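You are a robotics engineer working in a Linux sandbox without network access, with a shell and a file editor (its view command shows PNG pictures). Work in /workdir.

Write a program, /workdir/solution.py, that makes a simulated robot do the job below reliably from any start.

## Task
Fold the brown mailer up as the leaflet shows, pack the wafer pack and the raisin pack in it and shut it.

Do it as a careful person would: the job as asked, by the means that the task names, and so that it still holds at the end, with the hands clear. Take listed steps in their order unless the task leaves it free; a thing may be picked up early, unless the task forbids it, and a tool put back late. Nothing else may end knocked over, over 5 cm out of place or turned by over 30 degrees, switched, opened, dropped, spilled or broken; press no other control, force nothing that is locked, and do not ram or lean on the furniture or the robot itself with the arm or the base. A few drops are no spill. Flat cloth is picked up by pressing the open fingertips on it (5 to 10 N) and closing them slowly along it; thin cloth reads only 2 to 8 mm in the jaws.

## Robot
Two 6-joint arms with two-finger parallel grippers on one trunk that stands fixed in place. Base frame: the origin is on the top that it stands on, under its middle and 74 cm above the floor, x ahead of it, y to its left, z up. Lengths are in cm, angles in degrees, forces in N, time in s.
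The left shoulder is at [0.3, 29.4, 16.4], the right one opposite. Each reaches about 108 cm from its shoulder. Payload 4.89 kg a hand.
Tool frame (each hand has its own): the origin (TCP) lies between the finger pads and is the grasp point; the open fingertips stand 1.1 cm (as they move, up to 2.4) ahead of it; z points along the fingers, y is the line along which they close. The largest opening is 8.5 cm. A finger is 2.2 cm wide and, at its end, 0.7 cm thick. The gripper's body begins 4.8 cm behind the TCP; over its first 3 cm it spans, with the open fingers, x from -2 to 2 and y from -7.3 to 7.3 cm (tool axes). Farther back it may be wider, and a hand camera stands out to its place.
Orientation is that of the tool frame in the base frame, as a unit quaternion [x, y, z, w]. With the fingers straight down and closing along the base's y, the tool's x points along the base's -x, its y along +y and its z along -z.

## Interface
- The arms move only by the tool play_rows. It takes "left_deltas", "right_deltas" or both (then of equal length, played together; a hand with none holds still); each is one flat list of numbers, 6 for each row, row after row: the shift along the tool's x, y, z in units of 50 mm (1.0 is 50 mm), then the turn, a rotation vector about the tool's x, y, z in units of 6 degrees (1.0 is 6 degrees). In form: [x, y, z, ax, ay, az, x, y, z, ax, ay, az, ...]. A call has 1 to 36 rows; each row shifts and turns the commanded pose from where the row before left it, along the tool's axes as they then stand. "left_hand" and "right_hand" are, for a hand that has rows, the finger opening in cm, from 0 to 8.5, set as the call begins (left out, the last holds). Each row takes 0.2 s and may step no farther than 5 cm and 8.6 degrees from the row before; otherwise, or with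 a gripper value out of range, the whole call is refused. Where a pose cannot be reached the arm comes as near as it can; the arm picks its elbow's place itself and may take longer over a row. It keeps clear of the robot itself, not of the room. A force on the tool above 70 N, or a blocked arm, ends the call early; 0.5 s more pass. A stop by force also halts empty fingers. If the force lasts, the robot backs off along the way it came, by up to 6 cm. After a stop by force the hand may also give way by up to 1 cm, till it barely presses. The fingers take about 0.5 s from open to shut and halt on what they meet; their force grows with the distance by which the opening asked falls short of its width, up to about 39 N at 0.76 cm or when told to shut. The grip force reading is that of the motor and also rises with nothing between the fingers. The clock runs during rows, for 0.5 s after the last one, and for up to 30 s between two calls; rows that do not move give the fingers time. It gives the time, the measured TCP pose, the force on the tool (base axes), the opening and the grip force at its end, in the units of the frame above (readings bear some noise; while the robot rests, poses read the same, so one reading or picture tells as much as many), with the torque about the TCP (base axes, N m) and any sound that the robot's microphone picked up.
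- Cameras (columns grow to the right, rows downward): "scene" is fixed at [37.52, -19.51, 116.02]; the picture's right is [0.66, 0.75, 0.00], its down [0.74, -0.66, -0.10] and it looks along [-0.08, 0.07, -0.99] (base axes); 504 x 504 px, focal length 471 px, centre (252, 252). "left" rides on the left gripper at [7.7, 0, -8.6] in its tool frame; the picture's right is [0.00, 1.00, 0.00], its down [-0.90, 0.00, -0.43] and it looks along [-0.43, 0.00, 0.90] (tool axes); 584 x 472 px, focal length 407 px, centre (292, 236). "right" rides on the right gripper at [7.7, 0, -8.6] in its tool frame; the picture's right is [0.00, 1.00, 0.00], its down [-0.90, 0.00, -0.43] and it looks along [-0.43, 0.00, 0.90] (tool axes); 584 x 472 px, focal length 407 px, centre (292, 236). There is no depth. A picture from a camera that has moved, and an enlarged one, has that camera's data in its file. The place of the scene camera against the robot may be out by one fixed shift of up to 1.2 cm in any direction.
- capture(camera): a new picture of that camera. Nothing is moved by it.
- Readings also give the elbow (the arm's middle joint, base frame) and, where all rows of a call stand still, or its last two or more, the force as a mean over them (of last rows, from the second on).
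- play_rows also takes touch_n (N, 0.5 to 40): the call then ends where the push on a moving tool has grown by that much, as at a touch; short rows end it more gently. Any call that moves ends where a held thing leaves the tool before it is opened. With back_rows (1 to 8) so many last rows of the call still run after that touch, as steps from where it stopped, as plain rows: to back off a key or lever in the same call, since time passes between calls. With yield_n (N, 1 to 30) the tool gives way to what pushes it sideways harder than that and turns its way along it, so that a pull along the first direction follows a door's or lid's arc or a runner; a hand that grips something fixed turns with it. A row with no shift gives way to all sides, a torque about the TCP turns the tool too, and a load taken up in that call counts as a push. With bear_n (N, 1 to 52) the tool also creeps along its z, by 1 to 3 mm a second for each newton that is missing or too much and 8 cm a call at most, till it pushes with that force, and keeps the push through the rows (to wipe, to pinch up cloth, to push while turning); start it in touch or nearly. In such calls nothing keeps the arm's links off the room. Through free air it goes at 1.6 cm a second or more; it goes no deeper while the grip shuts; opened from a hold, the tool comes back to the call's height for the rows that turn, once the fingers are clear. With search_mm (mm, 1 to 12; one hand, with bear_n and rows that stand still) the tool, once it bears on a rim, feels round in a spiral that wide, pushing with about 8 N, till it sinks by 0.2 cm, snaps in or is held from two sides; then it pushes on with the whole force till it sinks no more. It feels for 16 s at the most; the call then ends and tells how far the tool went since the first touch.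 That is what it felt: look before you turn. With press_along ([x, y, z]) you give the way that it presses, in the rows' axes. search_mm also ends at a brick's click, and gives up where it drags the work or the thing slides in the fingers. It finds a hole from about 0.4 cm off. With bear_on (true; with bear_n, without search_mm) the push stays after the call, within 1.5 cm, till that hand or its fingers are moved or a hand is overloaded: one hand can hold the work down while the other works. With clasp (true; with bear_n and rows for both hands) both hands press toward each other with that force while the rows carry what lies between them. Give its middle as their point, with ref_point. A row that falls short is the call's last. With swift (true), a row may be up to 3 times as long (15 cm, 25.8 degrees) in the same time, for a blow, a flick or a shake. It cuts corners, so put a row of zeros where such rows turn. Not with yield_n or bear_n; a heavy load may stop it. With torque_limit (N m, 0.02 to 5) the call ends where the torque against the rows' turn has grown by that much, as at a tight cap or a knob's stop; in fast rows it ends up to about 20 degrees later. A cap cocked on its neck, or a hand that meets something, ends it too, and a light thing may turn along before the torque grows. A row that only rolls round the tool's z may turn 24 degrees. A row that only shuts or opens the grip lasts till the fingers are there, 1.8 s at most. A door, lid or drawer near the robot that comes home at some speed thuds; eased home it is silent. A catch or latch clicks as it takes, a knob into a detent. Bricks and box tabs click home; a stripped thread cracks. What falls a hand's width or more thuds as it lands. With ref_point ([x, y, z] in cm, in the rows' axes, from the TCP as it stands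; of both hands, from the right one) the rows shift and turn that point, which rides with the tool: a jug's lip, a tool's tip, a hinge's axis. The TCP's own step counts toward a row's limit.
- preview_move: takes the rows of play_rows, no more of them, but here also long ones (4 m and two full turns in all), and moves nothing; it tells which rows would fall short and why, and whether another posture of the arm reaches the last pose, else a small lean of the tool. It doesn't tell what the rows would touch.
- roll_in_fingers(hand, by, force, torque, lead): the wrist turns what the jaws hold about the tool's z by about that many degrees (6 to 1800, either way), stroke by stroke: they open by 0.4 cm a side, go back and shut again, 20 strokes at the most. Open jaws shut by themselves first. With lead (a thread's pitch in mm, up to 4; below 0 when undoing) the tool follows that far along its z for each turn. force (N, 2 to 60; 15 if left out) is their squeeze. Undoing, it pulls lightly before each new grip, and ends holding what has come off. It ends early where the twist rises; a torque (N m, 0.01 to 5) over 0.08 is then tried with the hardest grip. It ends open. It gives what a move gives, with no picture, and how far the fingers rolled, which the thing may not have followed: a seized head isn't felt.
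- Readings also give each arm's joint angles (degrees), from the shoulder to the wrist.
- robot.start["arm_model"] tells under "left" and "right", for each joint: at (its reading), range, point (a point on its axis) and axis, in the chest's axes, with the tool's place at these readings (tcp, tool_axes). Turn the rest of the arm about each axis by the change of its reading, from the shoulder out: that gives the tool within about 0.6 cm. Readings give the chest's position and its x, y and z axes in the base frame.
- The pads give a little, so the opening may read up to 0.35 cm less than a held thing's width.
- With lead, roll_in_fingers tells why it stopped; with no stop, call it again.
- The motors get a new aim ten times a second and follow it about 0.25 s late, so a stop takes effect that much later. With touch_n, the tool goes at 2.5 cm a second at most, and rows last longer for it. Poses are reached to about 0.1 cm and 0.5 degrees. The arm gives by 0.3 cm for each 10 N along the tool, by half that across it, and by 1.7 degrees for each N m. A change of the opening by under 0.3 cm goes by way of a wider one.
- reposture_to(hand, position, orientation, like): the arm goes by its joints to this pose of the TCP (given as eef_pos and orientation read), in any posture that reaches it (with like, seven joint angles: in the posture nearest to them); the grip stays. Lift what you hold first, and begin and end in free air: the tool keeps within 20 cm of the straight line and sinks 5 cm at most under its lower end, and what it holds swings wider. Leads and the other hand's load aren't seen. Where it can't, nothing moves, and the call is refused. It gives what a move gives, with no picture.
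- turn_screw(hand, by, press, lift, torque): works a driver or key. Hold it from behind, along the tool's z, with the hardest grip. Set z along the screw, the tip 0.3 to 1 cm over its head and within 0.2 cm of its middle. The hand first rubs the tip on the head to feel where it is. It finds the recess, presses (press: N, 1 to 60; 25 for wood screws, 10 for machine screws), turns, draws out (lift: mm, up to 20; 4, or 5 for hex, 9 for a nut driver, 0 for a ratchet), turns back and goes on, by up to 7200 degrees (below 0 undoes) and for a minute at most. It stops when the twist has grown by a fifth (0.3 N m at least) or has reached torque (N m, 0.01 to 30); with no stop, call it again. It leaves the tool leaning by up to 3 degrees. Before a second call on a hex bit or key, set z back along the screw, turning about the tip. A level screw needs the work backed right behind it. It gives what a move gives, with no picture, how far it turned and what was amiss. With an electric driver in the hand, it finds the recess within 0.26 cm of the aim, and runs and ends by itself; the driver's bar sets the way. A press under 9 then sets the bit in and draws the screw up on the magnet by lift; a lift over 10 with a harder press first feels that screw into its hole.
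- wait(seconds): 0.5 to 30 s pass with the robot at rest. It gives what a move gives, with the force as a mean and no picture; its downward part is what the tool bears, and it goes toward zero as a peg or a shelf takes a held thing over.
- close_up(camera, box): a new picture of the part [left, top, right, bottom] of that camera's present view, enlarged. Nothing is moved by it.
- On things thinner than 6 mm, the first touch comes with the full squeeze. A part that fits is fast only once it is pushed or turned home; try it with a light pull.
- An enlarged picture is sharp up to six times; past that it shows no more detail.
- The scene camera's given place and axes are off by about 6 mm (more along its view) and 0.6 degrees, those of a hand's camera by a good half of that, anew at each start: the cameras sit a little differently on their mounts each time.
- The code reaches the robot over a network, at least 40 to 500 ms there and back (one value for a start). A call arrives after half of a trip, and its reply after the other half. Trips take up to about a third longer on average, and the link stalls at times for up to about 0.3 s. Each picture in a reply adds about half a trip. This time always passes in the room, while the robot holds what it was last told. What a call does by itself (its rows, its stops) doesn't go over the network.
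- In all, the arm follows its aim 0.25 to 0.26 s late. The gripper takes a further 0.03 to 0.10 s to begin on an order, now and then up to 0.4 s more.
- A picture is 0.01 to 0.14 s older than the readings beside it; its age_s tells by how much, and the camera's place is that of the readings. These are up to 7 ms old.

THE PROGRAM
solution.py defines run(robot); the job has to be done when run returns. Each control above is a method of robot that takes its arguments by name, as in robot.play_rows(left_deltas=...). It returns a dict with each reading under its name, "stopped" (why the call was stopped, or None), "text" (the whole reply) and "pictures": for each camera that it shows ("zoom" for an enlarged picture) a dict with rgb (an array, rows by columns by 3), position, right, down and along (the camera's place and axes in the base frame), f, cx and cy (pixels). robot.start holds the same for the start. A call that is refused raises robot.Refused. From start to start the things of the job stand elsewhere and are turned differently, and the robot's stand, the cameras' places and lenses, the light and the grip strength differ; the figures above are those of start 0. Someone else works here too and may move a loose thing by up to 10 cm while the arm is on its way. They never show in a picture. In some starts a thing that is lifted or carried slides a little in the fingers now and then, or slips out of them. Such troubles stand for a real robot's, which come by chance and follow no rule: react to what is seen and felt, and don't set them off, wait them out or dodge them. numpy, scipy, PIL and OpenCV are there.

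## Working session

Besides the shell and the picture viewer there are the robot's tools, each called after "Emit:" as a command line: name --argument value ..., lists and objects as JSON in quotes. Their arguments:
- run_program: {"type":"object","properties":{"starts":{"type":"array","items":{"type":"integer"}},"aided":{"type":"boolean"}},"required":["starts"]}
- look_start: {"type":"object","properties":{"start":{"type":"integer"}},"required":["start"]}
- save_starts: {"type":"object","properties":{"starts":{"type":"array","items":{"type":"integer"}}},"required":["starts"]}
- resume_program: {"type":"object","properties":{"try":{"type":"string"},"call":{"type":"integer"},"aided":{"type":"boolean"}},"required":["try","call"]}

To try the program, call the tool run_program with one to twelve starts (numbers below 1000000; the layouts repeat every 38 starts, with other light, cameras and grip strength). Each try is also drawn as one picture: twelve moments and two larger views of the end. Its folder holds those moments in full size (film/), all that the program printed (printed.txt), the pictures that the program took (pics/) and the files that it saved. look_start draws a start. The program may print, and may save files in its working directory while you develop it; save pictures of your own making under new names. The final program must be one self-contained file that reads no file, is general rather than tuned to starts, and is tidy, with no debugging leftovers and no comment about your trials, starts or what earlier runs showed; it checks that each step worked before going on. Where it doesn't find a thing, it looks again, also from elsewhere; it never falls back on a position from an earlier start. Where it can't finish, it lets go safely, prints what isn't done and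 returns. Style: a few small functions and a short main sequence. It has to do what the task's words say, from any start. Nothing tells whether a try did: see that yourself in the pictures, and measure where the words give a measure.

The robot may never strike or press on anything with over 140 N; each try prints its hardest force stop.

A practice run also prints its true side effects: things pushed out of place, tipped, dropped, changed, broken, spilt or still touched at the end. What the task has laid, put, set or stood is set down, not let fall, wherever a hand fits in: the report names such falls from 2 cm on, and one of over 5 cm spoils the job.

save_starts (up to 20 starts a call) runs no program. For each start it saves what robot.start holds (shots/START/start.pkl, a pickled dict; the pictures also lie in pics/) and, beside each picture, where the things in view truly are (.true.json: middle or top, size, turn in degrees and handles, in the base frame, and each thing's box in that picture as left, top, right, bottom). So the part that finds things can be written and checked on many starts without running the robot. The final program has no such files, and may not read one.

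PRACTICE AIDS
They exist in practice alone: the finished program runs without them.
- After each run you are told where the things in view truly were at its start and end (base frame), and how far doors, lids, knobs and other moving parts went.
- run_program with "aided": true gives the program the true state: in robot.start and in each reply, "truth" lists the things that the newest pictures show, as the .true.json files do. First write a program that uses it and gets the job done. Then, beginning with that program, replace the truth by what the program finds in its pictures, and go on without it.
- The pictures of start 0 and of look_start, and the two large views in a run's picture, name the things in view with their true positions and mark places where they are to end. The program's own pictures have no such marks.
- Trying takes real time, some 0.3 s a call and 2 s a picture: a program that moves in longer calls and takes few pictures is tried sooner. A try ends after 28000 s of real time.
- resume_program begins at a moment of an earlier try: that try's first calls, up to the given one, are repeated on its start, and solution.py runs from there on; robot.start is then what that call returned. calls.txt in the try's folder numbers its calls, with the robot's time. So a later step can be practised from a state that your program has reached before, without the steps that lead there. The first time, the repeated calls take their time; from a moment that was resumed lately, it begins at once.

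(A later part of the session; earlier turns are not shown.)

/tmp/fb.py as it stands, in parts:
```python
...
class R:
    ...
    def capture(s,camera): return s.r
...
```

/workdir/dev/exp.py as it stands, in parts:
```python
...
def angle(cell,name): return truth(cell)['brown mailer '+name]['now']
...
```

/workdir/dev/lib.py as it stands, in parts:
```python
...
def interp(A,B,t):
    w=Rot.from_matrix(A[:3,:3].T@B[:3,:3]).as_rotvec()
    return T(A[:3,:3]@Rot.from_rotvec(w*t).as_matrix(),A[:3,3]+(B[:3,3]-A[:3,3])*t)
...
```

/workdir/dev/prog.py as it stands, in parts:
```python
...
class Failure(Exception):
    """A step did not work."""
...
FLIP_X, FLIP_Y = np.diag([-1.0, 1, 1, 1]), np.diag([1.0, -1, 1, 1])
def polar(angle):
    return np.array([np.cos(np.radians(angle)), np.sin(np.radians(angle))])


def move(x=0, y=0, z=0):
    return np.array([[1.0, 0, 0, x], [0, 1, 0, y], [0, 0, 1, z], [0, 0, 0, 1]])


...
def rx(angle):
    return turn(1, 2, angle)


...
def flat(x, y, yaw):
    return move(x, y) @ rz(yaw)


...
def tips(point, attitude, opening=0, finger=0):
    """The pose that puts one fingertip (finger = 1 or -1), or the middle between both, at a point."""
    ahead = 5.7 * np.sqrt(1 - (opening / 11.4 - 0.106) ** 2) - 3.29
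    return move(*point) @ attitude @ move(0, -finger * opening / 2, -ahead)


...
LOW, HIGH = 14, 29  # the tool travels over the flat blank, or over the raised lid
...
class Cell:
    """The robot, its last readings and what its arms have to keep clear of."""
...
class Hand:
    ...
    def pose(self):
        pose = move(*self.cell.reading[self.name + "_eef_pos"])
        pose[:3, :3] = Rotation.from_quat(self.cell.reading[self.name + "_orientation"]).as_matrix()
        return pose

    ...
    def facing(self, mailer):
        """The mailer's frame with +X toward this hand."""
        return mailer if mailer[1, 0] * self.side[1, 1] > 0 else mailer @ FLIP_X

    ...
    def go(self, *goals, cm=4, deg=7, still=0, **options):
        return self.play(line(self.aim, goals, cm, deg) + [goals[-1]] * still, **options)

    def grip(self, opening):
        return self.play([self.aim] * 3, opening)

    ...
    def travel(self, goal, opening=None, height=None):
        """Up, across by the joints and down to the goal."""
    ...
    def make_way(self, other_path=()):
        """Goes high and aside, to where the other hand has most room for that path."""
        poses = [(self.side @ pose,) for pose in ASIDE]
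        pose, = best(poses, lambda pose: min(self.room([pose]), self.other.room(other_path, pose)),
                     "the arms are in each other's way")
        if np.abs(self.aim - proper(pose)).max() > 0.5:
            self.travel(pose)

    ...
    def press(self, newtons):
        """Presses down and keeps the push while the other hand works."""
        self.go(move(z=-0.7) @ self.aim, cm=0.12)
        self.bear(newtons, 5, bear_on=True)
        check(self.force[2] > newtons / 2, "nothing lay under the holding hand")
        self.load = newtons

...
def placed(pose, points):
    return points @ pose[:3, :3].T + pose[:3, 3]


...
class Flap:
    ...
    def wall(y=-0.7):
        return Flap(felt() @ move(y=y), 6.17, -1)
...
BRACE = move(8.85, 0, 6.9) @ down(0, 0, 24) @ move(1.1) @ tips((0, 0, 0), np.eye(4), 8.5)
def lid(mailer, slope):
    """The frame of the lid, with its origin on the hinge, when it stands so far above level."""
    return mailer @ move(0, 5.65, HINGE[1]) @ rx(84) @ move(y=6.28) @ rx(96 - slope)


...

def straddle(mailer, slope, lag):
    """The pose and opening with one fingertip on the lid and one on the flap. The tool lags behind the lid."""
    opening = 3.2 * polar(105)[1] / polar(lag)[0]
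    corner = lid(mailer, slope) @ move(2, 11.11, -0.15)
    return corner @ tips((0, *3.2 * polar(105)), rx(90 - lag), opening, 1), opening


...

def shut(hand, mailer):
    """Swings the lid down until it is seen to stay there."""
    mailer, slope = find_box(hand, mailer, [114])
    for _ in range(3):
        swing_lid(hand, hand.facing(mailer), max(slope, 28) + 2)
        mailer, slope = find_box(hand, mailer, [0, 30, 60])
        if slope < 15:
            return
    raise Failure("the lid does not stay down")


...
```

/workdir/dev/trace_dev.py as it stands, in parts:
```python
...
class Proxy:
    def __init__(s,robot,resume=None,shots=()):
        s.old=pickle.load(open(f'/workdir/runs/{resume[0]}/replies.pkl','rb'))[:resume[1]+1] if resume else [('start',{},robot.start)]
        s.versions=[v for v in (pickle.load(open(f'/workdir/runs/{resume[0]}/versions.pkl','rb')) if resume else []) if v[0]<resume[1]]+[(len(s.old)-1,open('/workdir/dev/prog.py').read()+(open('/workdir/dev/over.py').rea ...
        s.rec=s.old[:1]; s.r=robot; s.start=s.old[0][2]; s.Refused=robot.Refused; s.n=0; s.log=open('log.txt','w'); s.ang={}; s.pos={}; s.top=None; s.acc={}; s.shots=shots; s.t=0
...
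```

```bash
cd /workdir; grep -n capture runs/101_start242/calls.txt | tail -10; grep capture runs/101_start242/log.txt | tail -10 | cut -c1-100; wc -l runs/101_start242/calls.txt; tail -2 runs/101_start242/log.txt | cut -c1-100; sed -n 392,402p runs/101_start242/calls.txt; cat dev/sol.sh; grep -c "" runs/101_start242/log.txt; for r in runs/098* runs/099* runs/100* runs/101*; do echo -n "$r "; grep -E "shut>swing_lid +[lr]:.* o(4\.[3-9]|5\.)" $r/log.txt 2>/dev/null| head -1 | cut -c1-100; echo; done | grep swing
```

```text
365:365 783.2 s capture
375:375 802.7 s capture
380:380 811.2 s capture
383:383 818.9 s capture
410:410 873.6 s capture
413:413 881.3 s capture
436:436 930.5 s capture
439:439 938.2 s capture
462:462 987.6 s capture
465:465 995.3 s capture
365 move_pack>pick capture left  | 
375 deliver>look_into capture left  | 
380 measure>view capture left  | 
383 measure>view capture left  | 
410 measure>view capture left  | 
413 measure>view capture left  | 
436 measure>view capture left  | 
439 measure>view capture left  | 
462 measure>view capture left  | 
465 measure>view capture left  | 
465 runs/101_start242/calls.txt
    = fit 25.25,4.06,64.20,-2.60 
    = find_box 25.00,4.00,65.00 43.44
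392 841.7 s play_rows
393 843.7 s play_rows
394 845.5 s play_rows
395 847.0 s play_rows
396 848.6 s play_rows
397 850.2 s play_rows
398 851.8 s play_rows
399 853.7 s play_rows
400 854.7 s play_rows
401 857.3 s play_rows
402 859.1 s play_rows
# usage: sol.sh [try call]
if [ -n "$1" ]; then R="('$1',$2)"; else R=None; fi
cat > /workdir/solution.py <<F
import sys; sys.path.insert(0,'/workdir/dev')
import trace_dev
def run(robot): trace_dev.traced(robot,trace_dev.prog.run,$R)
F
528
runs/098_start209 368 shut>swing_lid   l:29.0,4.3,9.9 F5,-2,5 o4.5/4 | 
runs/098_start210 407 shut>swing_lid   l:29.0,4.7,9.5 F4,0,1 o4.39/1 | 
runs/098_start211 375 shut>swing_lid   l:29.1,4.3,9.9 F4,-3,2 o4.42/2 | 
runs/098_start212 338 shut>swing_lid   l:29.0,4.2,10.0 F-1,0,2 o4.47/4 | 
runs/098_start214 359 shut>swing_lid   l:29.2,4.3,9.9 F3,-2,1 o4.4/2 | 
runs/098_start216 391 shut>swing_lid   l:28.0,5.1,9.8 F3,0,2 o4.37/1 | 
runs/098_start217 408 shut>swing_lid   r:25.4,-4.3,9.9 F4,0,1 o4.42/2 | 
runs/098_start218 395 shut>swing_lid   l:29.1,4.3,10.0 F4,-2,2 o4.4/3 | 
runs/098_start227 416 shut>swing_lid   r:25.7,-4.3,9.7 F4,1,4 o4.47/3 | 
runs/098_start245 483 shut>swing_lid   r:25.2,-5.0,9.9 F3,-1,4 o4.49/3 | 
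runs/099_start219 386 shut>swing_lid   l:29.0,4.3,9.9 F2,-3,3 o4.48/2 | 
runs/099_start220 355 shut>swing_lid   l:29.0,4.4,9.8 F4,-1,3 o4.48/3 | 
runs/099_start222 412 shut>swing_lid   l:29.1,3.9,9.8 F3,-1,1 o4.43/1 | 
runs/099_start224 418 shut>swing_lid   l:29.2,4.4,10.0 F2,-2,2 o4.44/1 | 
runs/099_start226 406 shut>swing_lid   r:25.6,-4.3,10.1 F3,0,4 o4.46/3 | 
runs/099_start228 361 shut>swing_lid   l:29.1,4.3,9.8 F4,-0,2 o4.48/3 | 
runs/099_start229 368 shut>swing_lid   l:29.0,4.3,10.1 F4,-1,3 o4.5/3 | 
runs/099_start251 401 shut>swing_lid   l:29.1,4.5,9.8 F3,-2,0 o4.49/1 | 
runs/099_start253 392 shut>swing_lid   l:29.0,4.5,10.1 F5,-0,4 o4.61/3 | 
runs/100_start223 369 shut>swing_lid   r:25.4,-4.3,9.8 F3,2,2 o4.47/2 | 
runs/100_start225 432 shut>swing_lid   r:25.8,-4.4,10.0 F4,0,3 o4.53/3 | 
runs/100_start230 371 shut>swing_lid   l:29.1,4.3,9.9 F3,-2,4 o4.51/3 | 
runs/100_start232 384 shut>swing_lid   l:29.2,4.4,9.9 F3,-2,3 o4.52/3 | 
runs/100_start233 375 shut>swing_lid   l:29.0,4.4,9.8 F3,-2,4 o4.51/2 | 
runs/100_start234 411 shut>swing_lid   l:29.0,4.3,9.6 F3,-1,2 o4.46/2 | 
runs/100_start235 370 shut>swing_lid   l:29.1,4.5,9.8 F2,-1,1 o4.42/2 | 
runs/100_start236 491 shut>swing_lid   r:25.4,-4.1,9.9 F4,-0,4 o4.46/4 | 
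runs/100_start238 395 shut>swing_lid   l:29.1,4.2,9.8 F3,-2,3 o4.49/3 | 
runs/101_start231 414 shut>swing_lid   r:25.5,-4.2,9.9 F2,2,1 o4.43/2 | 
runs/101_start237 380 shut>swing_lid   l:29.2,4.4,9.7 F3,-3,2 o4.42/2 | 
runs/101_start240 366 shut>swing_lid   l:29.2,4.3,9.7 F3,-3,2 o4.43/1 | 
runs/101_start241 425 shut>swing_lid   l:28.8,4.3,9.9 F-2,-1,2 o4.62/5 | 
runs/101_start242 398 shut>swing_lid   l:29.5,3.8,10.9 F10,-1,35 o5.53/19 | 
runs/101_start243 408 shut>swing_lid   l:29.6,4.2,11.0 F8,-2,38 o5.32/21 | 
runs/101_start244 413 shut>swing_lid   l:28.8,4.3,10.2 F3,-2,4 o4.55/3 | 
runs/101_start246 382 shut>swing_lid   r:25.5,-4.9,9.6 F3,2,4 o4.47/3 | 
runs/101_start247 380 shut>swing_lid   l:29.0,4.2,10.0 F4,-2,1 o4.42/2 | 
runs/101_start248 369 shut>swing_lid   l:29.0,4.2,9.7 F2,-2,1 o4.37/2 | 
```

```bash
cd /workdir; cp solution.py /tmp/solution_logger101.py; cat > dev/late.py <<'E'
import sys; sys.path.insert(0,'/workdir/dev')
import numpy as np, prog
from prog import *
f=lambda v,d=1:','.join(f'{x:.{d}f}' for x in v)
def truth(r):
    out=[]
    for t in r.get('truth') or []:
        n=t['name']
        if 'now' in t: out.append(f"{''.join(x[0] for x in n.split()[2:]) if n.split()[-1]!='lid' else 'lid'}={t['now']:.0f}")
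        elif 'centre' in t and n.startswith('brown') and len(n.split())==2: out.append(f"M({f(t['centre'],2)},{t['yaw']:.1f})")
    return ' '.join(out)
def show(tag,cell,hand,cam=None):
    r=cell.robot.capture(camera=cam) if cam else cell.reading
    print(tag,f(hand.pose[:3,3]),'F',f(hand.force,0),'o',hand.opening,'| oF',f(hand.other.force,0),truth(r),flush=True)
def setup(robot):
    cell=Cell(robot); cell.leaflet_feet=[-6.5]; cell.walls=np.array([[-28,-62],[99,95]]); cell.height=HIGH
    mailer=flat(25,4,65)
    centres = np.array([(x, y, z) for x in (-5, 0, 5) for y, z in ((0, 2), (7, 10), (9, 16))])
    cell.box = np.c_[placed(mailer, centres), [6] * len(centres)]
    return cell,cell.hands[0],mailer
E
cat > solution.py <<'E'
import sys; sys.path.insert(0,'/workdir/dev')
from late import *
def run(robot):
    cell,hand,mailer=setup(robot)
    def at(slope): return straddle(mailer, slope, np.interp(slope, (18, 35, 95), (45, 35, 5)))
    hand.aim=at(35)[0]; hand.other.load=30
    show(35,cell,hand,'left'); robot.capture(camera='right')
    hand.grip(at(18)[1]); show('open',cell,hand,'left')
    for s in (33,31,29,27,25,22):
        hand.go(at(s)[0],cm=1.2); show(s,cell,hand,'left')
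    robot.capture(camera='right')
E
```

```text
(no output)
```

Emit:
resume_program --try "101_start242" --call 397 --aided true

```text
start 242: the program ran to its end; ended at 864 s after 17 calls; force stops 0; side effects: mailer lid is still touched; mailer flap is still touched; mailer left side is still touched; mailer left roll is still touched; picture: runs/102_start242/film.png
truly, at the start (base frame, cm): brown mailer middle [16.5, 0.3, 0.2], turned 68.0 degrees; wafer pack middle [16.3, -31.7, 0.9], turned 69.0 degrees; brown mailer inside top [16.1, 0.4, 0.3], turned 68.0 degrees; raisin pack middle [13.4, 21.3, 0.9], turned 166.0 degrees; brown mailer right front ear middle [28.8, 7.7, 0.2], turned to -0.0 degrees (shut 90.0, open 0.0); brown mailer right inner wall middle [23.6, 18.3, 0.2], turned to 0.0 degrees (shut 90.0, open 0.0); brown mailer right wall top middle [22.4, 15.1, 0.2], turned to 0.0 degrees (shut 90.0, open 0.0); brown mailer right outer wall middle [21.1, 11.9, 0.2], turned to -0.0 degrees (shut 90.0, open 0.0)
truly, at the end (base frame, cm): brown mailer middle [24.8, 4.2, 0.2], turned 65.0 degrees; wafer pack middle [23.1, 5.8, 1.2], turned 60.0 degrees; brown mailer left wall top middle [21.0, -3.9, 6.5], turned to 86.2 degrees (shut 90.0, open 0.0); brown mailer left lid wing middle [21.2, -2.7, 6.9], turned to 98.2 degrees (shut 90.0, open 0.0); brown mailer tuck flap middle [29.2, 2.2, 9.0], turned to 87.5 degrees (shut 90.0, open 0.0); brown mailer left outer wall middle [20.9, -4.2, 3.3], turned to 90.5 degrees (shut 90.0, open 0.0); brown mailer left inner wall middle [21.2, -3.6, 3.4], turned to 93.1 degrees (shut 90.0, open 0.0); brown mailer left front ear middle [24.2, -5.3, 3.4], turned to 91.0 degrees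 (shut 90.0, open 0.0); brown mailer left back ear middle [17.9, -2.4, 3.4], turned to 91.0 degrees (shut 90.0, open 0.0); brown mailer lid middle [23.5, 4.8, 8.9], turned to 69.0 degrees (shut 90.0, open 0.0); brown mailer front wall middle [30.2, 1.7, 3.3], turned to 84.6 degrees (shut 90.0, open 0.0); brown mailer right lid wing middle [27.9, 11.5, 6.9], turned to 97.9 degrees (shut 90.0, open 0.0); brown mailer right wall top middle [28.7, 12.4, 6.5], turned to 87.0 degrees (shut 90.0, open 0.0); brown mailer right front ear middle [31.8, 10.9, 3.4], turned to 89.4 degrees (shut 90.0, open 0.0); brown mailer right inner wall middle [28.5, 12.0, 3.4], turned to 92.3 degrees (shut 90.0, open 0.0); brown mailer right outer wall middle [28.8, 12.7, 3.3], turned to 89.5 degrees (shut 90.0, open 0.0)
truly, parts that move: brown mailer right front ear turns from 90 (shut) to 0 (open) degrees: -0 at the start, -68.9 to 162.9 on the way, 89.4 at the end; brown mailer right inner wall turns from 90 (shut) to 0 (open) degrees: 0 at the start, 0 to 136.7 on the way, 92.3 at the end; brown mailer right wall top turns from 90 (shut) to 0 (open) degrees: 0 at the start, -0.2 to 91.3 on the way, 87 at the end; brown mailer right outer wall turns from 90 (shut) to 0 (open) degrees: -0 at the start, -0.1 to 90.5 on the way, 89.5 at the end; brown mailer right back ear turns from 90 (shut) to 0 (open) degrees: 0 at the start, -63.9 to 153.5 on the way, 89.5 at the end; brown mailer right lid wing turns from 90 (shut) to 0 (open) degrees: 0 at the start, 0 to 172 on the way, 97.9 at the end; brown mailer front wall turns from 90 (shut) to 0 (open) degrees: 0 at the start, 0 to 160 on the way, 84.6 at the end; brown mailer back wall turns from 90 (shut) to 0 (open) degrees: -0 at the start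, -0.1 to 156.7 on the way, 85.4 at the end
35 28.5,4.3,12.6 F 2,-2,3 o 3.81 | oF -2,-3,29 M(24.90,4.10,0.20,64.0) lwt=86 llw=98 tf=97 low=90 liw=93 lfe=91 lbe=91 lid=65 rlw=98 fw=85 rwt=87 rfe=89
open 28.6,4.3,12.7 F 2,-1,2 o 4.45 | oF -2,-2,29 M(24.90,4.20,0.20,64.0) lwt=86 llw=98 low=90 tf=86 liw=93 lfe=91 lbe=91 lid=66 rlw=98 fw=85 rwt=87 rfe=89
33 28.6,4.3,12.4 F 4,0,2 o 4.48 | oF -3,-3,29 M(24.90,4.20,0.20,64.0) lwt=86 llw=98 low=90 tf=89 liw=93 lfe=91 lbe=91 lid=67 rlw=98 fw=85 rwt=87 rfe=89
31 28.7,4.2,12.3 F 4,-1,6 o 4.48 | oF -2,-3,30 M(24.90,4.20,0.20,64.0) lwt=86 llw=98 tf=89 low=90 liw=93 lfe=91 lbe=91 lid=67 rlw=98 fw=85 rwt=87 rfe=89
29 28.9,4.1,12.1 F 7,-3,8 o 4.66 | oF -3,-3,29 M(24.90,4.20,0.20,64.0) lwt=86 llw=98 tf=89 low=90 liw=93 lfe=91 lbe=91 lid=67 rlw=98 fw=85 rwt=87 rfe=89
27 29.1,4.0,11.6 F 10,-3,9 o 4.77 | oF -3,-2,28 M(24.90,4.20,0.20,65.0) lwt=86 llw=98 tf=87 low=90 liw=93 lfe=91 lbe=91 lid=69 fw=85 rlw=98 rwt=87 rfe=89
25 29.2,4.0,11.5 F 9,-2,13 o 4.79 | oF -2,-2,29 M(24.90,4.20,0.20,65.0) lwt=86 llw=98 tf=88 low=90 liw=93 lfe=91 lbe=91 lid=69 fw=85 rlw=98 rwt=87 rfe=89
22 29.3,3.9,11.3 F 8,-2,25 o 5.01 | oF -2,-3,29 M(24.80,4.20,0.20,65.0) lwt=86 llw=98 tf=88 low=90 liw=93 lfe=91 lbe=91 lid=69 fw=85 rlw=98 rwt=87 rfe=89
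```

```bash
cd /workdir; python - <<'E'
p=open('dev/prog.py').read()
a=p.index("def straddle("); b=p.index("def shut(")
new='''def straddle(mailer, slope, bend):
    """The pose and opening with one fingertip on the lid and one on the flap, which is bent in by that angle."""
    lag = np.interp(slope, (45, 95), (45, 5))
    opening = 3.2 * polar(bend)[1] / polar(lag)[0]
    corner = lid(mailer, slope) @ move(2, 11.11, -0.15)
    return corner @ tips((0, *3.2 * polar(bend)), rx(90 - lag), opening, 1), opening


def tuck(hand, mailer):
    """Lowers the lid till the flap is inside the front wall. A flap that lands on the rim is bent in further."""
    for bend in 110, 117, 124:
        (above, opening), (inside, _) = straddle(mailer, 45, bend), straddle(mailer, 18, bend)
        hand.go(above, cm=1.2, still=1, opening=opening)
        hand.go(straddle(mailer, 36, bend)[0], cm=1.2)
        if not hand.go(straddle(mailer, 27, bend)[0], inside, cm=0.5, touch_n=14)["stopped"]:
            return
    raise Failure("the tuck flap does not go in")


def swing_lid(hand, mailer, start):
    """The other hand braces a side wall; this one swings the lid down with the flap held in, and presses it home."""
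    def pressing(slope, steepness=90):
        return lid(mailer, slope) @ tips((2, 7.2, -0.15), rx(90 + slope - steepness), 4.4, -1)
    bracing = [mailer @ FLIP_X @ move(0, y, z) @ BRACE for y, z in ((-10, 21), (-7, 10), (0, 3), (0, 0.5))]
    hand.make_way()
    hand.other.travel(bracing[0], 8.5)
    hand.other.go(*bracing)
    hand.other.press(30)
    pose, opening = straddle(mailer, start, 105)
    hand.travel(pose @ move(z=-6), opening)
    hand.go(pose, cm=1)
    for slope in [slope for slope in (95, 75, 57) if slope < start - 9]:
        pose, opening = straddle(mailer, slope, 105)
        hand.go(straddle(mailer, slope + 9, 105)[0], pose, cm=1.2, opening=opening)
    tuck(hand, mailer)
    hand.go(pressing(14, 75), pressing(10), cm=0.7, deg=5)
    hand.go(pressing(-0.5), cm=0.4, still=5)
    hand.go(move(z=4) @ hand.aim, cm=0.8)
    hand.make_way()
    hand.other.go(*bracing[::-1])


'''
p=p[:a]+new+p[b:]
p=p.replace("swing_lid(hand, hand.facing(mailer), max(slope, 28) + 2)","swing_lid(hand, hand.facing(mailer), max(slope + 2, 45))")
open('dev/prog.py','w').write(p)
E
cat > solution.py <<'E'
import sys; sys.path.insert(0,'/workdir/dev')
from late import *
def run(robot):
    cell,hand,mailer=setup(robot)
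    hand.other.load=30
    pose, opening = straddle(mailer, 116.6, 105)
    hand.travel(pose @ move(z=-6), opening)
    hand.go(pose, cm=1); show(116,cell,hand,'left')
    for slope in (95, 75, 57):
        pose, opening = straddle(mailer, slope, 105)
        hand.go(straddle(mailer, slope + 9, 105)[0], pose, cm=1.2, opening=opening); show(slope,cell,hand,'left')
    for dy,bend in (0,110),(-0.6,110),(0.6,110),(0,117),(0,124):
        m=mailer@move(y=dy)
        above,opening=straddle(m,45,bend)
        hand.go(above, cm=1.2, still=1, opening=opening); show((dy,bend,45),cell,hand,'left')
        hand.go(straddle(m, 37, bend)[0], cm=1.2); show((dy,bend,37),cell,hand,'left')
    for dy,bend in (-0.6,110),:
        m=mailer@move(y=dy)
        above,opening=straddle(m,45,bend)
        hand.go(above, cm=1.2, still=1, opening=opening); show((dy,bend,45),cell,hand,'left')
        for s in 36,32,27,22,18:
            r=hand.go(straddle(m, s, bend)[0], cm=.5,touch_n=14); show((dy,bend,s,r['stopped']),cell,hand,'left')
E
```

```text
(no output)
```

Emit:
resume_program --try "101_start242" --call 390 --aided true

```text
start 242: the program ran to its end; ended at 881 s after 44 calls; force stops 0; side effects: mailer lid is still touched; mailer flap is still touched; mailer left side is still touched; mailer left roll is still touched; picture: runs/103_start242/film.png
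truly, at the start (base frame, cm): brown mailer middle [16.5, 0.3, 0.2], turned 68.0 degrees; wafer pack middle [16.3, -31.7, 0.9], turned 69.0 degrees; brown mailer inside top [16.1, 0.4, 0.3], turned 68.0 degrees; raisin pack middle [13.4, 21.3, 0.9], turned 166.0 degrees; brown mailer right front ear middle [28.8, 7.7, 0.2], turned to -0.0 degrees (shut 90.0, open 0.0); brown mailer right inner wall middle [23.6, 18.3, 0.2], turned to 0.0 degrees (shut 90.0, open 0.0); brown mailer right wall top middle [22.4, 15.1, 0.2], turned to 0.0 degrees (shut 90.0, open 0.0); brown mailer right outer wall middle [21.1, 11.9, 0.2], turned to -0.0 degrees (shut 90.0, open 0.0)
truly, at the end (base frame, cm): brown mailer middle [24.9, 4.2, 0.2], turned 65.0 degrees; brown mailer left wall top middle [21.1, -3.8, 6.5], turned to 86.2 degrees (shut 90.0, open 0.0); brown mailer left lid wing middle [21.3, -2.8, 5.9], turned to 98.2 degrees (shut 90.0, open 0.0); brown mailer tuck flap middle [29.4, 2.1, 7.0], turned to 92.5 degrees (shut 90.0, open 0.0); brown mailer left outer wall middle [20.9, -4.2, 3.3], turned to 90.4 degrees (shut 90.0, open 0.0); brown mailer left inner wall middle [21.2, -3.5, 3.4], turned to 93.1 degrees (shut 90.0, open 0.0); brown mailer left front ear middle [24.2, -5.4, 3.4], turned to 90.0 degrees (shut 90.0, open 0.0); brown mailer left back ear middle [18.0, -2.5, 3.4], turned to 90.0 degrees (shut 90.0, open 0.0); brown mailer lid middle [24.0, 4.6, 8.1], turned to 77.6 degrees (shut 90.0, open 0.0); brown mailer front wall middle [30.2, 1.7, 3.3], turned to 84.6 degrees (shut 90.0, open 0.0); brown mailer right lid wing middle [28.0, 11.5, 5.9], turned to 97.9 degrees (shut 90.0, open 0.0); brown mailer right wall top middle [28.7, 12.4, 6.5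], turned to 86.8 degrees (shut 90.0, open 0.0); brown mailer right front ear middle [31.8, 11.0, 3.4], turned to 89.4 degrees (shut 90.0, open 0.0); brown mailer right inner wall middle [28.5, 12.1, 3.4], turned to 92.5 degrees (shut 90.0, open 0.0); brown mailer right outer wall middle [28.8, 12.7, 3.3], turned to 89.5 degrees (shut 90.0, open 0.0); brown mailer back wall middle [19.5, 6.8, 3.3], turned to 85.0 degrees (shut 90.0, open 0.0)
truly, parts that move: brown mailer right front ear turns from 90 (shut) to 0 (open) degrees: -0 at the start, -68.9 to 162.9 on the way, 89.4 at the end; brown mailer right inner wall turns from 90 (shut) to 0 (open) degrees: 0 at the start, 0 to 136.7 on the way, 92.5 at the end; brown mailer right wall top turns from 90 (shut) to 0 (open) degrees: 0 at the start, -0.2 to 91.3 on the way, 86.8 at the end; brown mailer right outer wall turns from 90 (shut) to 0 (open) degrees: -0 at the start, -0.1 to 90.5 on the way, 89.5 at the end; brown mailer right back ear turns from 90 (shut) to 0 (open) degrees: 0 at the start, -63.9 to 153.5 on the way, 89.5 at the end; brown mailer right lid wing turns from 90 (shut) to 0 (open) degrees: 0 at the start, 0 to 172 on the way, 97.9 at the end; brown mailer front wall turns from 90 (shut) to 0 (open) degrees: 0 at the start, 0 to 160 on the way, 84.6 at the end; brown mailer back wall turns from 90 (shut) to 0 (open) degrees: -0 at the start, -0.1 to 156.7 on the way, 85 at the end
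2
(-0.6, 110, 45) 27.1,5.1,13.7 F 3,-1,3 o 4.31 | oF -2,-3,30 M(24.90,4.20,0.20,64.0) lwt=86 llw=98 low=90 tf=94 liw=93 lfe=91 lid=56 lbe=91 rlw=98 rwt=87 fw=85 riw=92
(-0.6, 110, 37) 27.9,4.8,12.6 F 2,-0,2 o 4.31 | oF -3,-3,29 M(24.90,4.20,0.20,65.0) lwt=86 llw=98 low=90 tf=94 liw=93 lfe=91 lid=64 lbe=91 rlw=98 rwt=87 fw=85 riw=92
(0.6, 110, 45) 26.0,5.7,13.7 F 5,-3,4 o 4.4 | oF -2,-0,28 M(24.90,4.20,0.20,65.0) lwt=86 llw=98 tf=116 low=90 liw=93 lid=54 lfe=91 lbe=91 rlw=98 rwt=87 fw=85 bw=84
(0.6, 110, 37) 26.9,5.3,12.7 F 4,-3,4 o 4.37 | oF -2,-1,28 M(24.90,4.20,0.20,65.0) lwt=86 llw=98 tf=115 low=90 liw=93 lid=63 lfe=91 lbe=91 rlw=98 rwt=87 fw=85 riw=92
(0, 117, 45) 26.3,5.5,13.5 F 2,-2,3 o 4.14 | oF -3,-3,29 M(24.90,4.20,0.20,65.0) lwt=86 llw=98 tf=112 low=90 liw=93 lid=56 lfe=91 lbe=91 rlw=98 rwt=87 fw=85 riw=92
(0, 117, 37) 27.1,5.0,12.6 F 4,0,2 o 4.14 | oF -2,-1,28 M(24.90,4.20,0.20,65.0) lwt=86 llw=98 tf=111 low=90 liw=93 lid=63 lfe=91 lbe=91 rlw=98 rwt=87 fw=85 riw=92
(0, 124, 45) 26.2,5.6,13.6 F 6,-3,5 o 3.89 | oF -2,-1,28 M(24.90,4.20,0.20,65.0) lwt=86 llw=98 tf=116 low=90 liw=93 lid=54 lfe=91 lbe=91 rlw=98 rwt=87 fw=85 riw=92
(0, 124, 37) 27.0,5.2,12.6 F 5,-2,4 o 3.87 | oF -2,0,28 M(24.90,4.20,0.20,65.0) lwt=86 llw=98 tf=116 low=90 liw=93 lid=62 lfe=91 lbe=91 rlw=98 rwt=87 fw=85 riw=92
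(-0.6, 110, 45) 27.0,5.1,13.7 F 0,-0,1 o 4.34 | oF -3,-2,29 M(24.80,4.20,0.20,65.0) lwt=86 llw=98 tf=92 low=90 liw=93 lfe=91 lbe=91 lid=56 rlw=98 rwt=87 fw=85 riw=92
(-0.6, 110, 36, None) 27.9,4.7,12.5 F 1,-1,2 o 4.34 | oF -4,-2,30 M(24.90,4.20,0.20,65.0) lwt=86 llw=98 tf=90 low=90 liw=93 lfe=91 lbe=91 lid=64 rlw=98 rwt=87 fw=85 rfe=89
(-0.6, 110, 32, None) 28.3,4.5,11.8 F 2,-2,2 o 4.34 | oF -2,-1,28 M(24.90,4.20,0.20,65.0) lwt=86 llw=98 tf=90 low=90 liw=93 lfe=91 lbe=91 lid=68 rlw=98 fw=85 rwt=87 rfe=89
(-0.6, 110, 27, "stopped in row 2 (left hand): the force on the tool changed by as much as was asked; the commanded pose now lies on the row's line, as far along as the tool got") 28.6,4.4,11.4 F 2,-2,3 o 4.2 | oF -2,-1,27 M(24.90,4.20,0.20,65.0) lwt=86 llw=98 tf=84 low=90 liw=93 lfe=90 lbe=90 lid=67 rlw=98 fw=85 rwt=87 rfe=89
(-0.6, 110, 22, None) 29.0,4.2,10.4 F 0,-0,2 o 4.28 | oF -2,-1,29 M(24.90,4.20,0.20,65.0) lwt=86 llw=98 tf=94 low=90 liw=93 lfe=90 lbe=90 lid=74 fw=85 rlw=98 rwt=87 rfe=89
(-0.6, 110, 18, None) 29.4,4.1,9.8 F 3,-1,2 o 4.32 | oF -2,-1,27 M(24.90,4.20,0.20,65.0) lwt=86 llw=98 tf=92 low=90 liw=93 lfe=90 lbe=90 lid=78 fw=85 rlw=98 rwt=87 rfe=89
```

```bash
cd /workdir; sed -i 's/for bend in 110, 117, 124:/for bend in 114, 121, 128:/' dev/prog.py; grep -vE "make_way|travel " runs/101_start221/log.txt | sed -n 20,190p | cut -c1-170
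```

```text
25 move_pack>pick   r:28.3,-33.9,5.3 F1,0,0 o8.51/0 | 
26 move_pack>pick   r:27.9,-34.6,2.7 F1,-1,-0 o8.51/0 | 
27 pick>grip   r:27.9,-34.6,2.7 F-0,-1,-0 o3.27/0 | 
28 back_off>grip   r:27.9,-34.6,2.7 F-0,-1,0 o8.53/0 | 
29 pick>back_off   r:29.4,-32.0,13.2 F0,-0,0 o8.53/0 | 
34 move_pack>pick capture right  | 
    = spot_pack 28.66,-42.38,68.04 False
37 find_pack>view capture right  | 
    = spot_pack 28.08,-43.34,67.97 True
42 move_pack>pick capture right  | 
    = spot_pack 27.89,-43.79,68.17 True
43 move_pack>pick   r:29.0,-41.0,5.5 F0,-0,-0 o8.53/0 | 
44 move_pack>pick   r:28.2,-42.7,2.8 F-0,0,0 o8.53/0 | 
45 pick>grip   r:28.2,-42.7,2.8 F0,-0,-0 o3.96/18 | 
46 lay>carry   r:29.2,-45.3,5.7 F0,0,-0 o3.96/19 | 
47 lay>carry   r:29.1,-45.4,3.8 F0,0,-1 o3.96/19 | 
48 lay>carry   r:29.1,-45.5,2.9 F0,0,1 o3.96/18 | !! touch 6
49 back_off>grip   r:29.0,-45.4,2.8 F-1,0,-0 o8.52/0 | 
50 lay>back_off   r:32.3,-45.2,8.8 F-0,-1,-0 o8.52/0 | 
53 move_pack>find_pack capture scene  | 
    = spot_pack 16.58,28.20,177.41 True
58 move_pack>pick capture right  | 
    = spot_pack 18.51,28.57,177.61 True
59 move_pack>pick   r:21.3,28.4,5.9 F0,0,-1 o8.52/0 | 
60 move_pack>pick   r:19.7,28.3,3.2 F-0,1,1 o8.52/0 | 
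61 pick>grip   r:19.7,28.3,3.2 F0,0,1 o4.16/19 | 
62 lay>carry   r:28.5,44.4,6.3 F0,-1,-1 o4.16/19 | 
63 lay>carry   r:28.5,44.1,4.1 F-0,0,-1 o4.16/19 | 
64 lay>carry   r:28.6,44.2,3.2 F0,1,0 o4.16/19 | !! touch 6
65 back_off>grip   r:28.6,44.2,3.2 F0,0,0 o8.52/0 | 
66 lay>back_off   r:30.4,40.6,9.2 F1,0,-0 o8.52/0 | 
73 hold>press   r:24.0,-5.0,1.8 F-0,0,6 o8.52/0 | 
74 press>bear   r:24.0,-5.0,1.7 F-4,-1,38 o8.57/1 | 
75 fetch>drag_blank capture scene  | 
    = fit 22.45,-3.31,82.02,-1.01 
78 scoop>land   l:34.6,1.3,3.1 F0,-0,-0 o5.06/0 | 
79 scoop>land   l:34.7,1.3,2.4 F-0,1,0 o5.06/0 | !! touch 8
    = land 6.72,0.04 
80 scoop>bear_on_edge   l:34.8,1.4,2.3 F0,0,2 o5.06/0 | 
81 scoop>bear_on_edge   l:34.3,1.5,2.4 F12,1,-0 o5.22/7 | 
82 scoop>bear_on_edge   l:34.2,1.6,2.4 F16,3,-0 o5.28/7 | 
    = bear_on_edge 5.64,6.38 
83 drag_blank>scoop   l:33.9,1.7,3.9 F-1,0,0 o5.03/0 | !! stopped in row 7 (right hand): the force on the tool passed its limit at 70 N (the readings are from after the s
84 scoop>press   r:23.9,-5.0,1.7 F1,-2,24 o8.56/0 | 
85 press>bear   r:23.9,-5.0,1.7 F-1,-2,38 o8.56/1 | 
86 drag_blank>scoop   l:30.6,2.1,7.8 F-0,1,-0 o5.03/0 | 
87 drag_blank>scoop   l:35.1,1.2,4.8 F0,0,0 o5.03/0 | 
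88 drag_blank>scoop   l:33.8,1.6,2.8 F0,-0,-0 o5.03/0 | 
89 scoop>take   l:30.5,2.0,6.2 F-0,2,-0 o5.03/0 | 
90 take>grip   l:30.5,2.0,6.3 F1,-0,-0 o0.0/26 | 
91 drag_blank>scoop   l:34.1,1.5,2.4 F0,-0,1 o7.06/0 | 
92 scoop>bear_on_edge   l:34.1,1.4,1.9 F0,-1,-0 o7.06/0 | 
93 scoop>bear_on_edge   l:34.1,1.4,2.1 F0,0,0 o7.06/0 | 
94 scoop>bear_on_edge   l:33.1,1.6,2.1 F-1,-0,0 o7.06/0 | 
95 scoop>bear_on_edge   l:32.8,1.7,2.2 F2,-1,4 o7.09/2 | 
96 scoop>bear_on_edge   l:32.5,1.8,2.2 F2,-1,4 o7.09/2 | 
    = bear_on_edge 5.18,nan 
97 drag_blank>scoop   l:29.4,2.2,7.1 F0,-1,1 o7.04/0 | 
98 drag_blank>scoop   l:34.1,1.5,4.6 F0,0,-0 o7.04/0 | 
99 drag_blank>scoop   l:33.7,1.7,2.9 F-0,-0,-0 o5.04/0 | 
100 scoop>take   l:30.7,2.0,6.2 F-1,-0,-0 o5.04/0 | 
101 take>grip   l:30.7,2.0,6.2 F1,-1,-0 o0.01/25 | 
102 drag_blank>scoop   l:34.0,1.4,2.5 F-1,-1,0 o7.04/0 | 
103 scoop>bear_on_edge   l:34.0,1.4,1.9 F1,0,0 o7.04/0 | 
104 scoop>bear_on_edge   l:34.0,1.4,2.0 F-1,-0,0 o7.04/0 | 
105 scoop>bear_on_edge   l:33.2,1.7,2.0 F-1,-1,1 o7.08/1 | 
106 scoop>bear_on_edge   l:33.0,1.6,2.1 F8,-1,0 o7.16/4 | 
107 scoop>bear_on_edge   l:32.8,1.7,2.1 F0,0,0 o7.02/0 | !! stopped in row 3 (right hand): the force on the tool passed its limit at 70 N (the readings are from after the
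108 bear_on_edge>press   r:23.8,-5.1,1.7 F-2,-1,28 o8.56/0 | 
109 press>bear   r:23.8,-5.1,1.7 F-2,0,40 o8.56/1 | 
110 scoop>bear_on_edge   l:32.6,1.8,2.0 F7,-2,1 o7.14/4 | 
111 scoop>bear_on_edge   l:32.6,1.8,2.0 F10,-3,-0 o7.18/5 | 
    = bear_on_edge 4.88,nan 
112 drag_blank>scoop   l:29.4,2.2,6.8 F0,-0,-0 o7.03/0 | 
113 drag_blank>scoop   l:34.3,1.4,4.5 F0,-0,-0 o7.03/0 | 
114 drag_blank>scoop   l:33.7,1.6,2.9 F0,1,0 o5.04/0 | 
115 scoop>take   l:31.1,1.9,6.7 F12,3,10 o5.25/8 | 
116 take>grip   l:31.9,1.8,7.9 F0,-1,-0 o0.0/26 | !! stopped in row 1 (right hand): the force on the tool passed its limit at 70 N (the readings are from after the stop);
117 grip>press   r:23.7,-5.0,1.7 F0,-3,26 o8.56/0 | 
118 press>bear   r:23.7,-5.0,1.7 F-1,-3,40 o8.56/1 | 
119 take>grip   l:30.5,2.2,6.3 F-0,-0,0 o0.0/25 | 
120 drag_blank>scoop   l:34.1,1.6,2.4 F-0,1,0 o7.04/0 | 
121 scoop>bear_on_edge   l:34.1,1.6,2.0 F1,-0,3 o7.04/1 | 
122 scoop>bear_on_edge   l:33.5,1.7,1.9 F3,-1,3 o7.1/2 | 
123 scoop>bear_on_edge   l:32.8,1.8,2.0 F1,-1,3 o7.1/1 | 
124 scoop>bear_on_edge   l:32.3,1.8,2.0 F1,0,3 o7.1/2 | 
125 scoop>bear_on_edge   l:31.8,1.9,2.0 F2,-1,2 o7.1/2 | 
    = bear_on_edge 4.58,nan 
126 drag_blank>scoop   l:29.2,2.2,6.5 F4,0,-2 o7.1/3 | 
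127 drag_blank>scoop   l:34.2,1.6,4.6 F1,1,0 o7.05/0 | 
128 drag_blank>scoop   l:33.8,1.6,2.9 F0,0,2 o5.05/0 | 
129 scoop>take   l:30.9,1.9,6.3 F6,-1,3 o5.14/4 | 
130 take>grip   l:31.8,1.7,7.8 F24,0,31 o0.38/28 | 
131 fetch>drag_blank   l:35.0,1.4,5.8 F22,1,15 o0.08/25 | 
135 fetch>drag_blank   l:36.8,20.8,5.0 F0,-0,0 o0.0/24 | 
136 back_off>grip   l:36.8,20.8,5.0 F-1,-0,0 o3.99/0 | 
137 drag_blank>back_off   l:39.1,20.4,8.3 F1,1,-0 o3.99/0 | 
142 measure>view capture right  | 
145 measure>view capture right  | 
    = fit 24.55,-0.40,94.50,-7.90 
    = fit 24.54,-3.08,98.16,-0.74 
150 fetch>find_blank capture scene  | 
151 fetch>find_blank capture left  | 
152 fetch>find_blank capture right  | 
155 find_blank>view capture right  | 
    = search_blank 22.00,-4.00,88.00 
160 measure>view capture right  | 
163 measure>view capture right  | 
    = fit 23.00,-4.25,89.20,1.40 
    = fit 22.60,-3.40,89.70,0.60 
168 fetch>find_blank capture scene  | 
169 fetch>find_blank capture left  | 
170 fetch>find_blank capture right  | 
173 find_blank>view capture left  | 
    = search_blank 22.00,-4.00,88.00 
178 measure>view capture left  | 
181 measure>view capture left  | 
    = fit 22.40,-3.45,89.72,-0.54 
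    = fit 22.15,-3.94,89.20,-0.54 
    = find_blank 22.27,-3.70,89.46 
```

```bash
cd /workdir; grep -vE "make_way|travel " runs/101_start239/log.txt | cut -c1-150 | tail -40; cat /tmp/dbg.py
```

```text
5 fetch>find_blank capture scene  | 
6 fetch>find_blank capture left  | 
7 fetch>find_blank capture right  | 
    = search_blank 28.00,8.00,96.00 
12 measure>view capture right  | 
15 measure>view capture right  | 
    = fit 28.09,8.60,95.32,-1.21 
    = fit 28.21,7.85,95.62,-1.24 
    = find_blank 28.15,8.22,95.47 
16 fetch>find_pack capture scene  | 
    = spot_pack 10.33,-29.36,20.26 True
17 fetch>find_pack capture scene  | 
    = spot_pack 16.10,24.98,117.36 False
22 find_pack>view capture left  | 
    = spot_pack 14.79,30.17,89.60 True
23 fetch>drag_blank capture scene  | 
    = fit 28.09,6.83,95.67,-2.21 
24 move_pack>find_pack capture scene  | 
    = spot_pack 16.15,25.46,93.40 False
27 find_pack>view capture left  | 
    = spot_pack 14.79,30.17,89.46 True
32 move_pack>pick capture right  | 
    = spot_pack 14.41,30.11,89.61 True
33 move_pack>pick   r:14.4,27.5,5.6 F-1,-1,0 o8.55/0 | 
34 move_pack>pick   r:14.4,29.0,3.0 F0,0,0 o8.55/0 | 
35 pick>grip   r:14.4,29.0,3.0 F0,0,-0 o3.48/0 | 
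36 back_off>grip   r:14.4,29.0,3.0 F-0,0,0 o8.53/0 | 
37 pick>back_off   r:14.5,23.5,12.6 F-1,-0,0 o8.53/0 | 
42 move_pack>pick capture right  | 
    = spot_pack 12.91,36.86,89.30 True
43 back_off>grip   r:14.4,23.5,12.4 F-0,0,-1 o8.53/0 | 
44 let_go>back_off   r:14.4,21.1,16.8 F0,-0,0 o8.53/0 | 
45 let_go   r:14.4,21.0,29.0 F-0,-1,0 o8.53/0 | 
"""replay a self-contained run offline and stop inside at failure"""
import sys,pickle,importlib.util,os,time; os.chdir('/tmp')
import numpy as np
np.set_printoptions(precision=1,suppress=True,linewidth=200)
def load(run):
    src=open(f'/workdir/runs/{run}/solution.py').read().split('# ==== LOGGER')[0]; G={}; exec(compile(src,'prog.py','exec'),G)
    rec=pickle.load(open(f'/workdir/runs/{run}/replies.pkl','rb'))
    class R:
        class Refused(Exception): pass
        start=rec[0][2]; i=0
        def __getattr__(s,n):
            def c(**k):
                R.i+=1; assert rec[R.i][0]==n,(R.i,n); return rec[R.i][2]
            return c
    def lg(cell): raise
    G['let_go']=lg
    try: G['run'](R())
    except G['Failure'] as e:
        tb=e.__traceback__; F={}
        while tb: F[tb.tb_frame.f_code.co_name]=tb.tb_frame.f_locals; tb=tb.tb_next
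        return G,F
```

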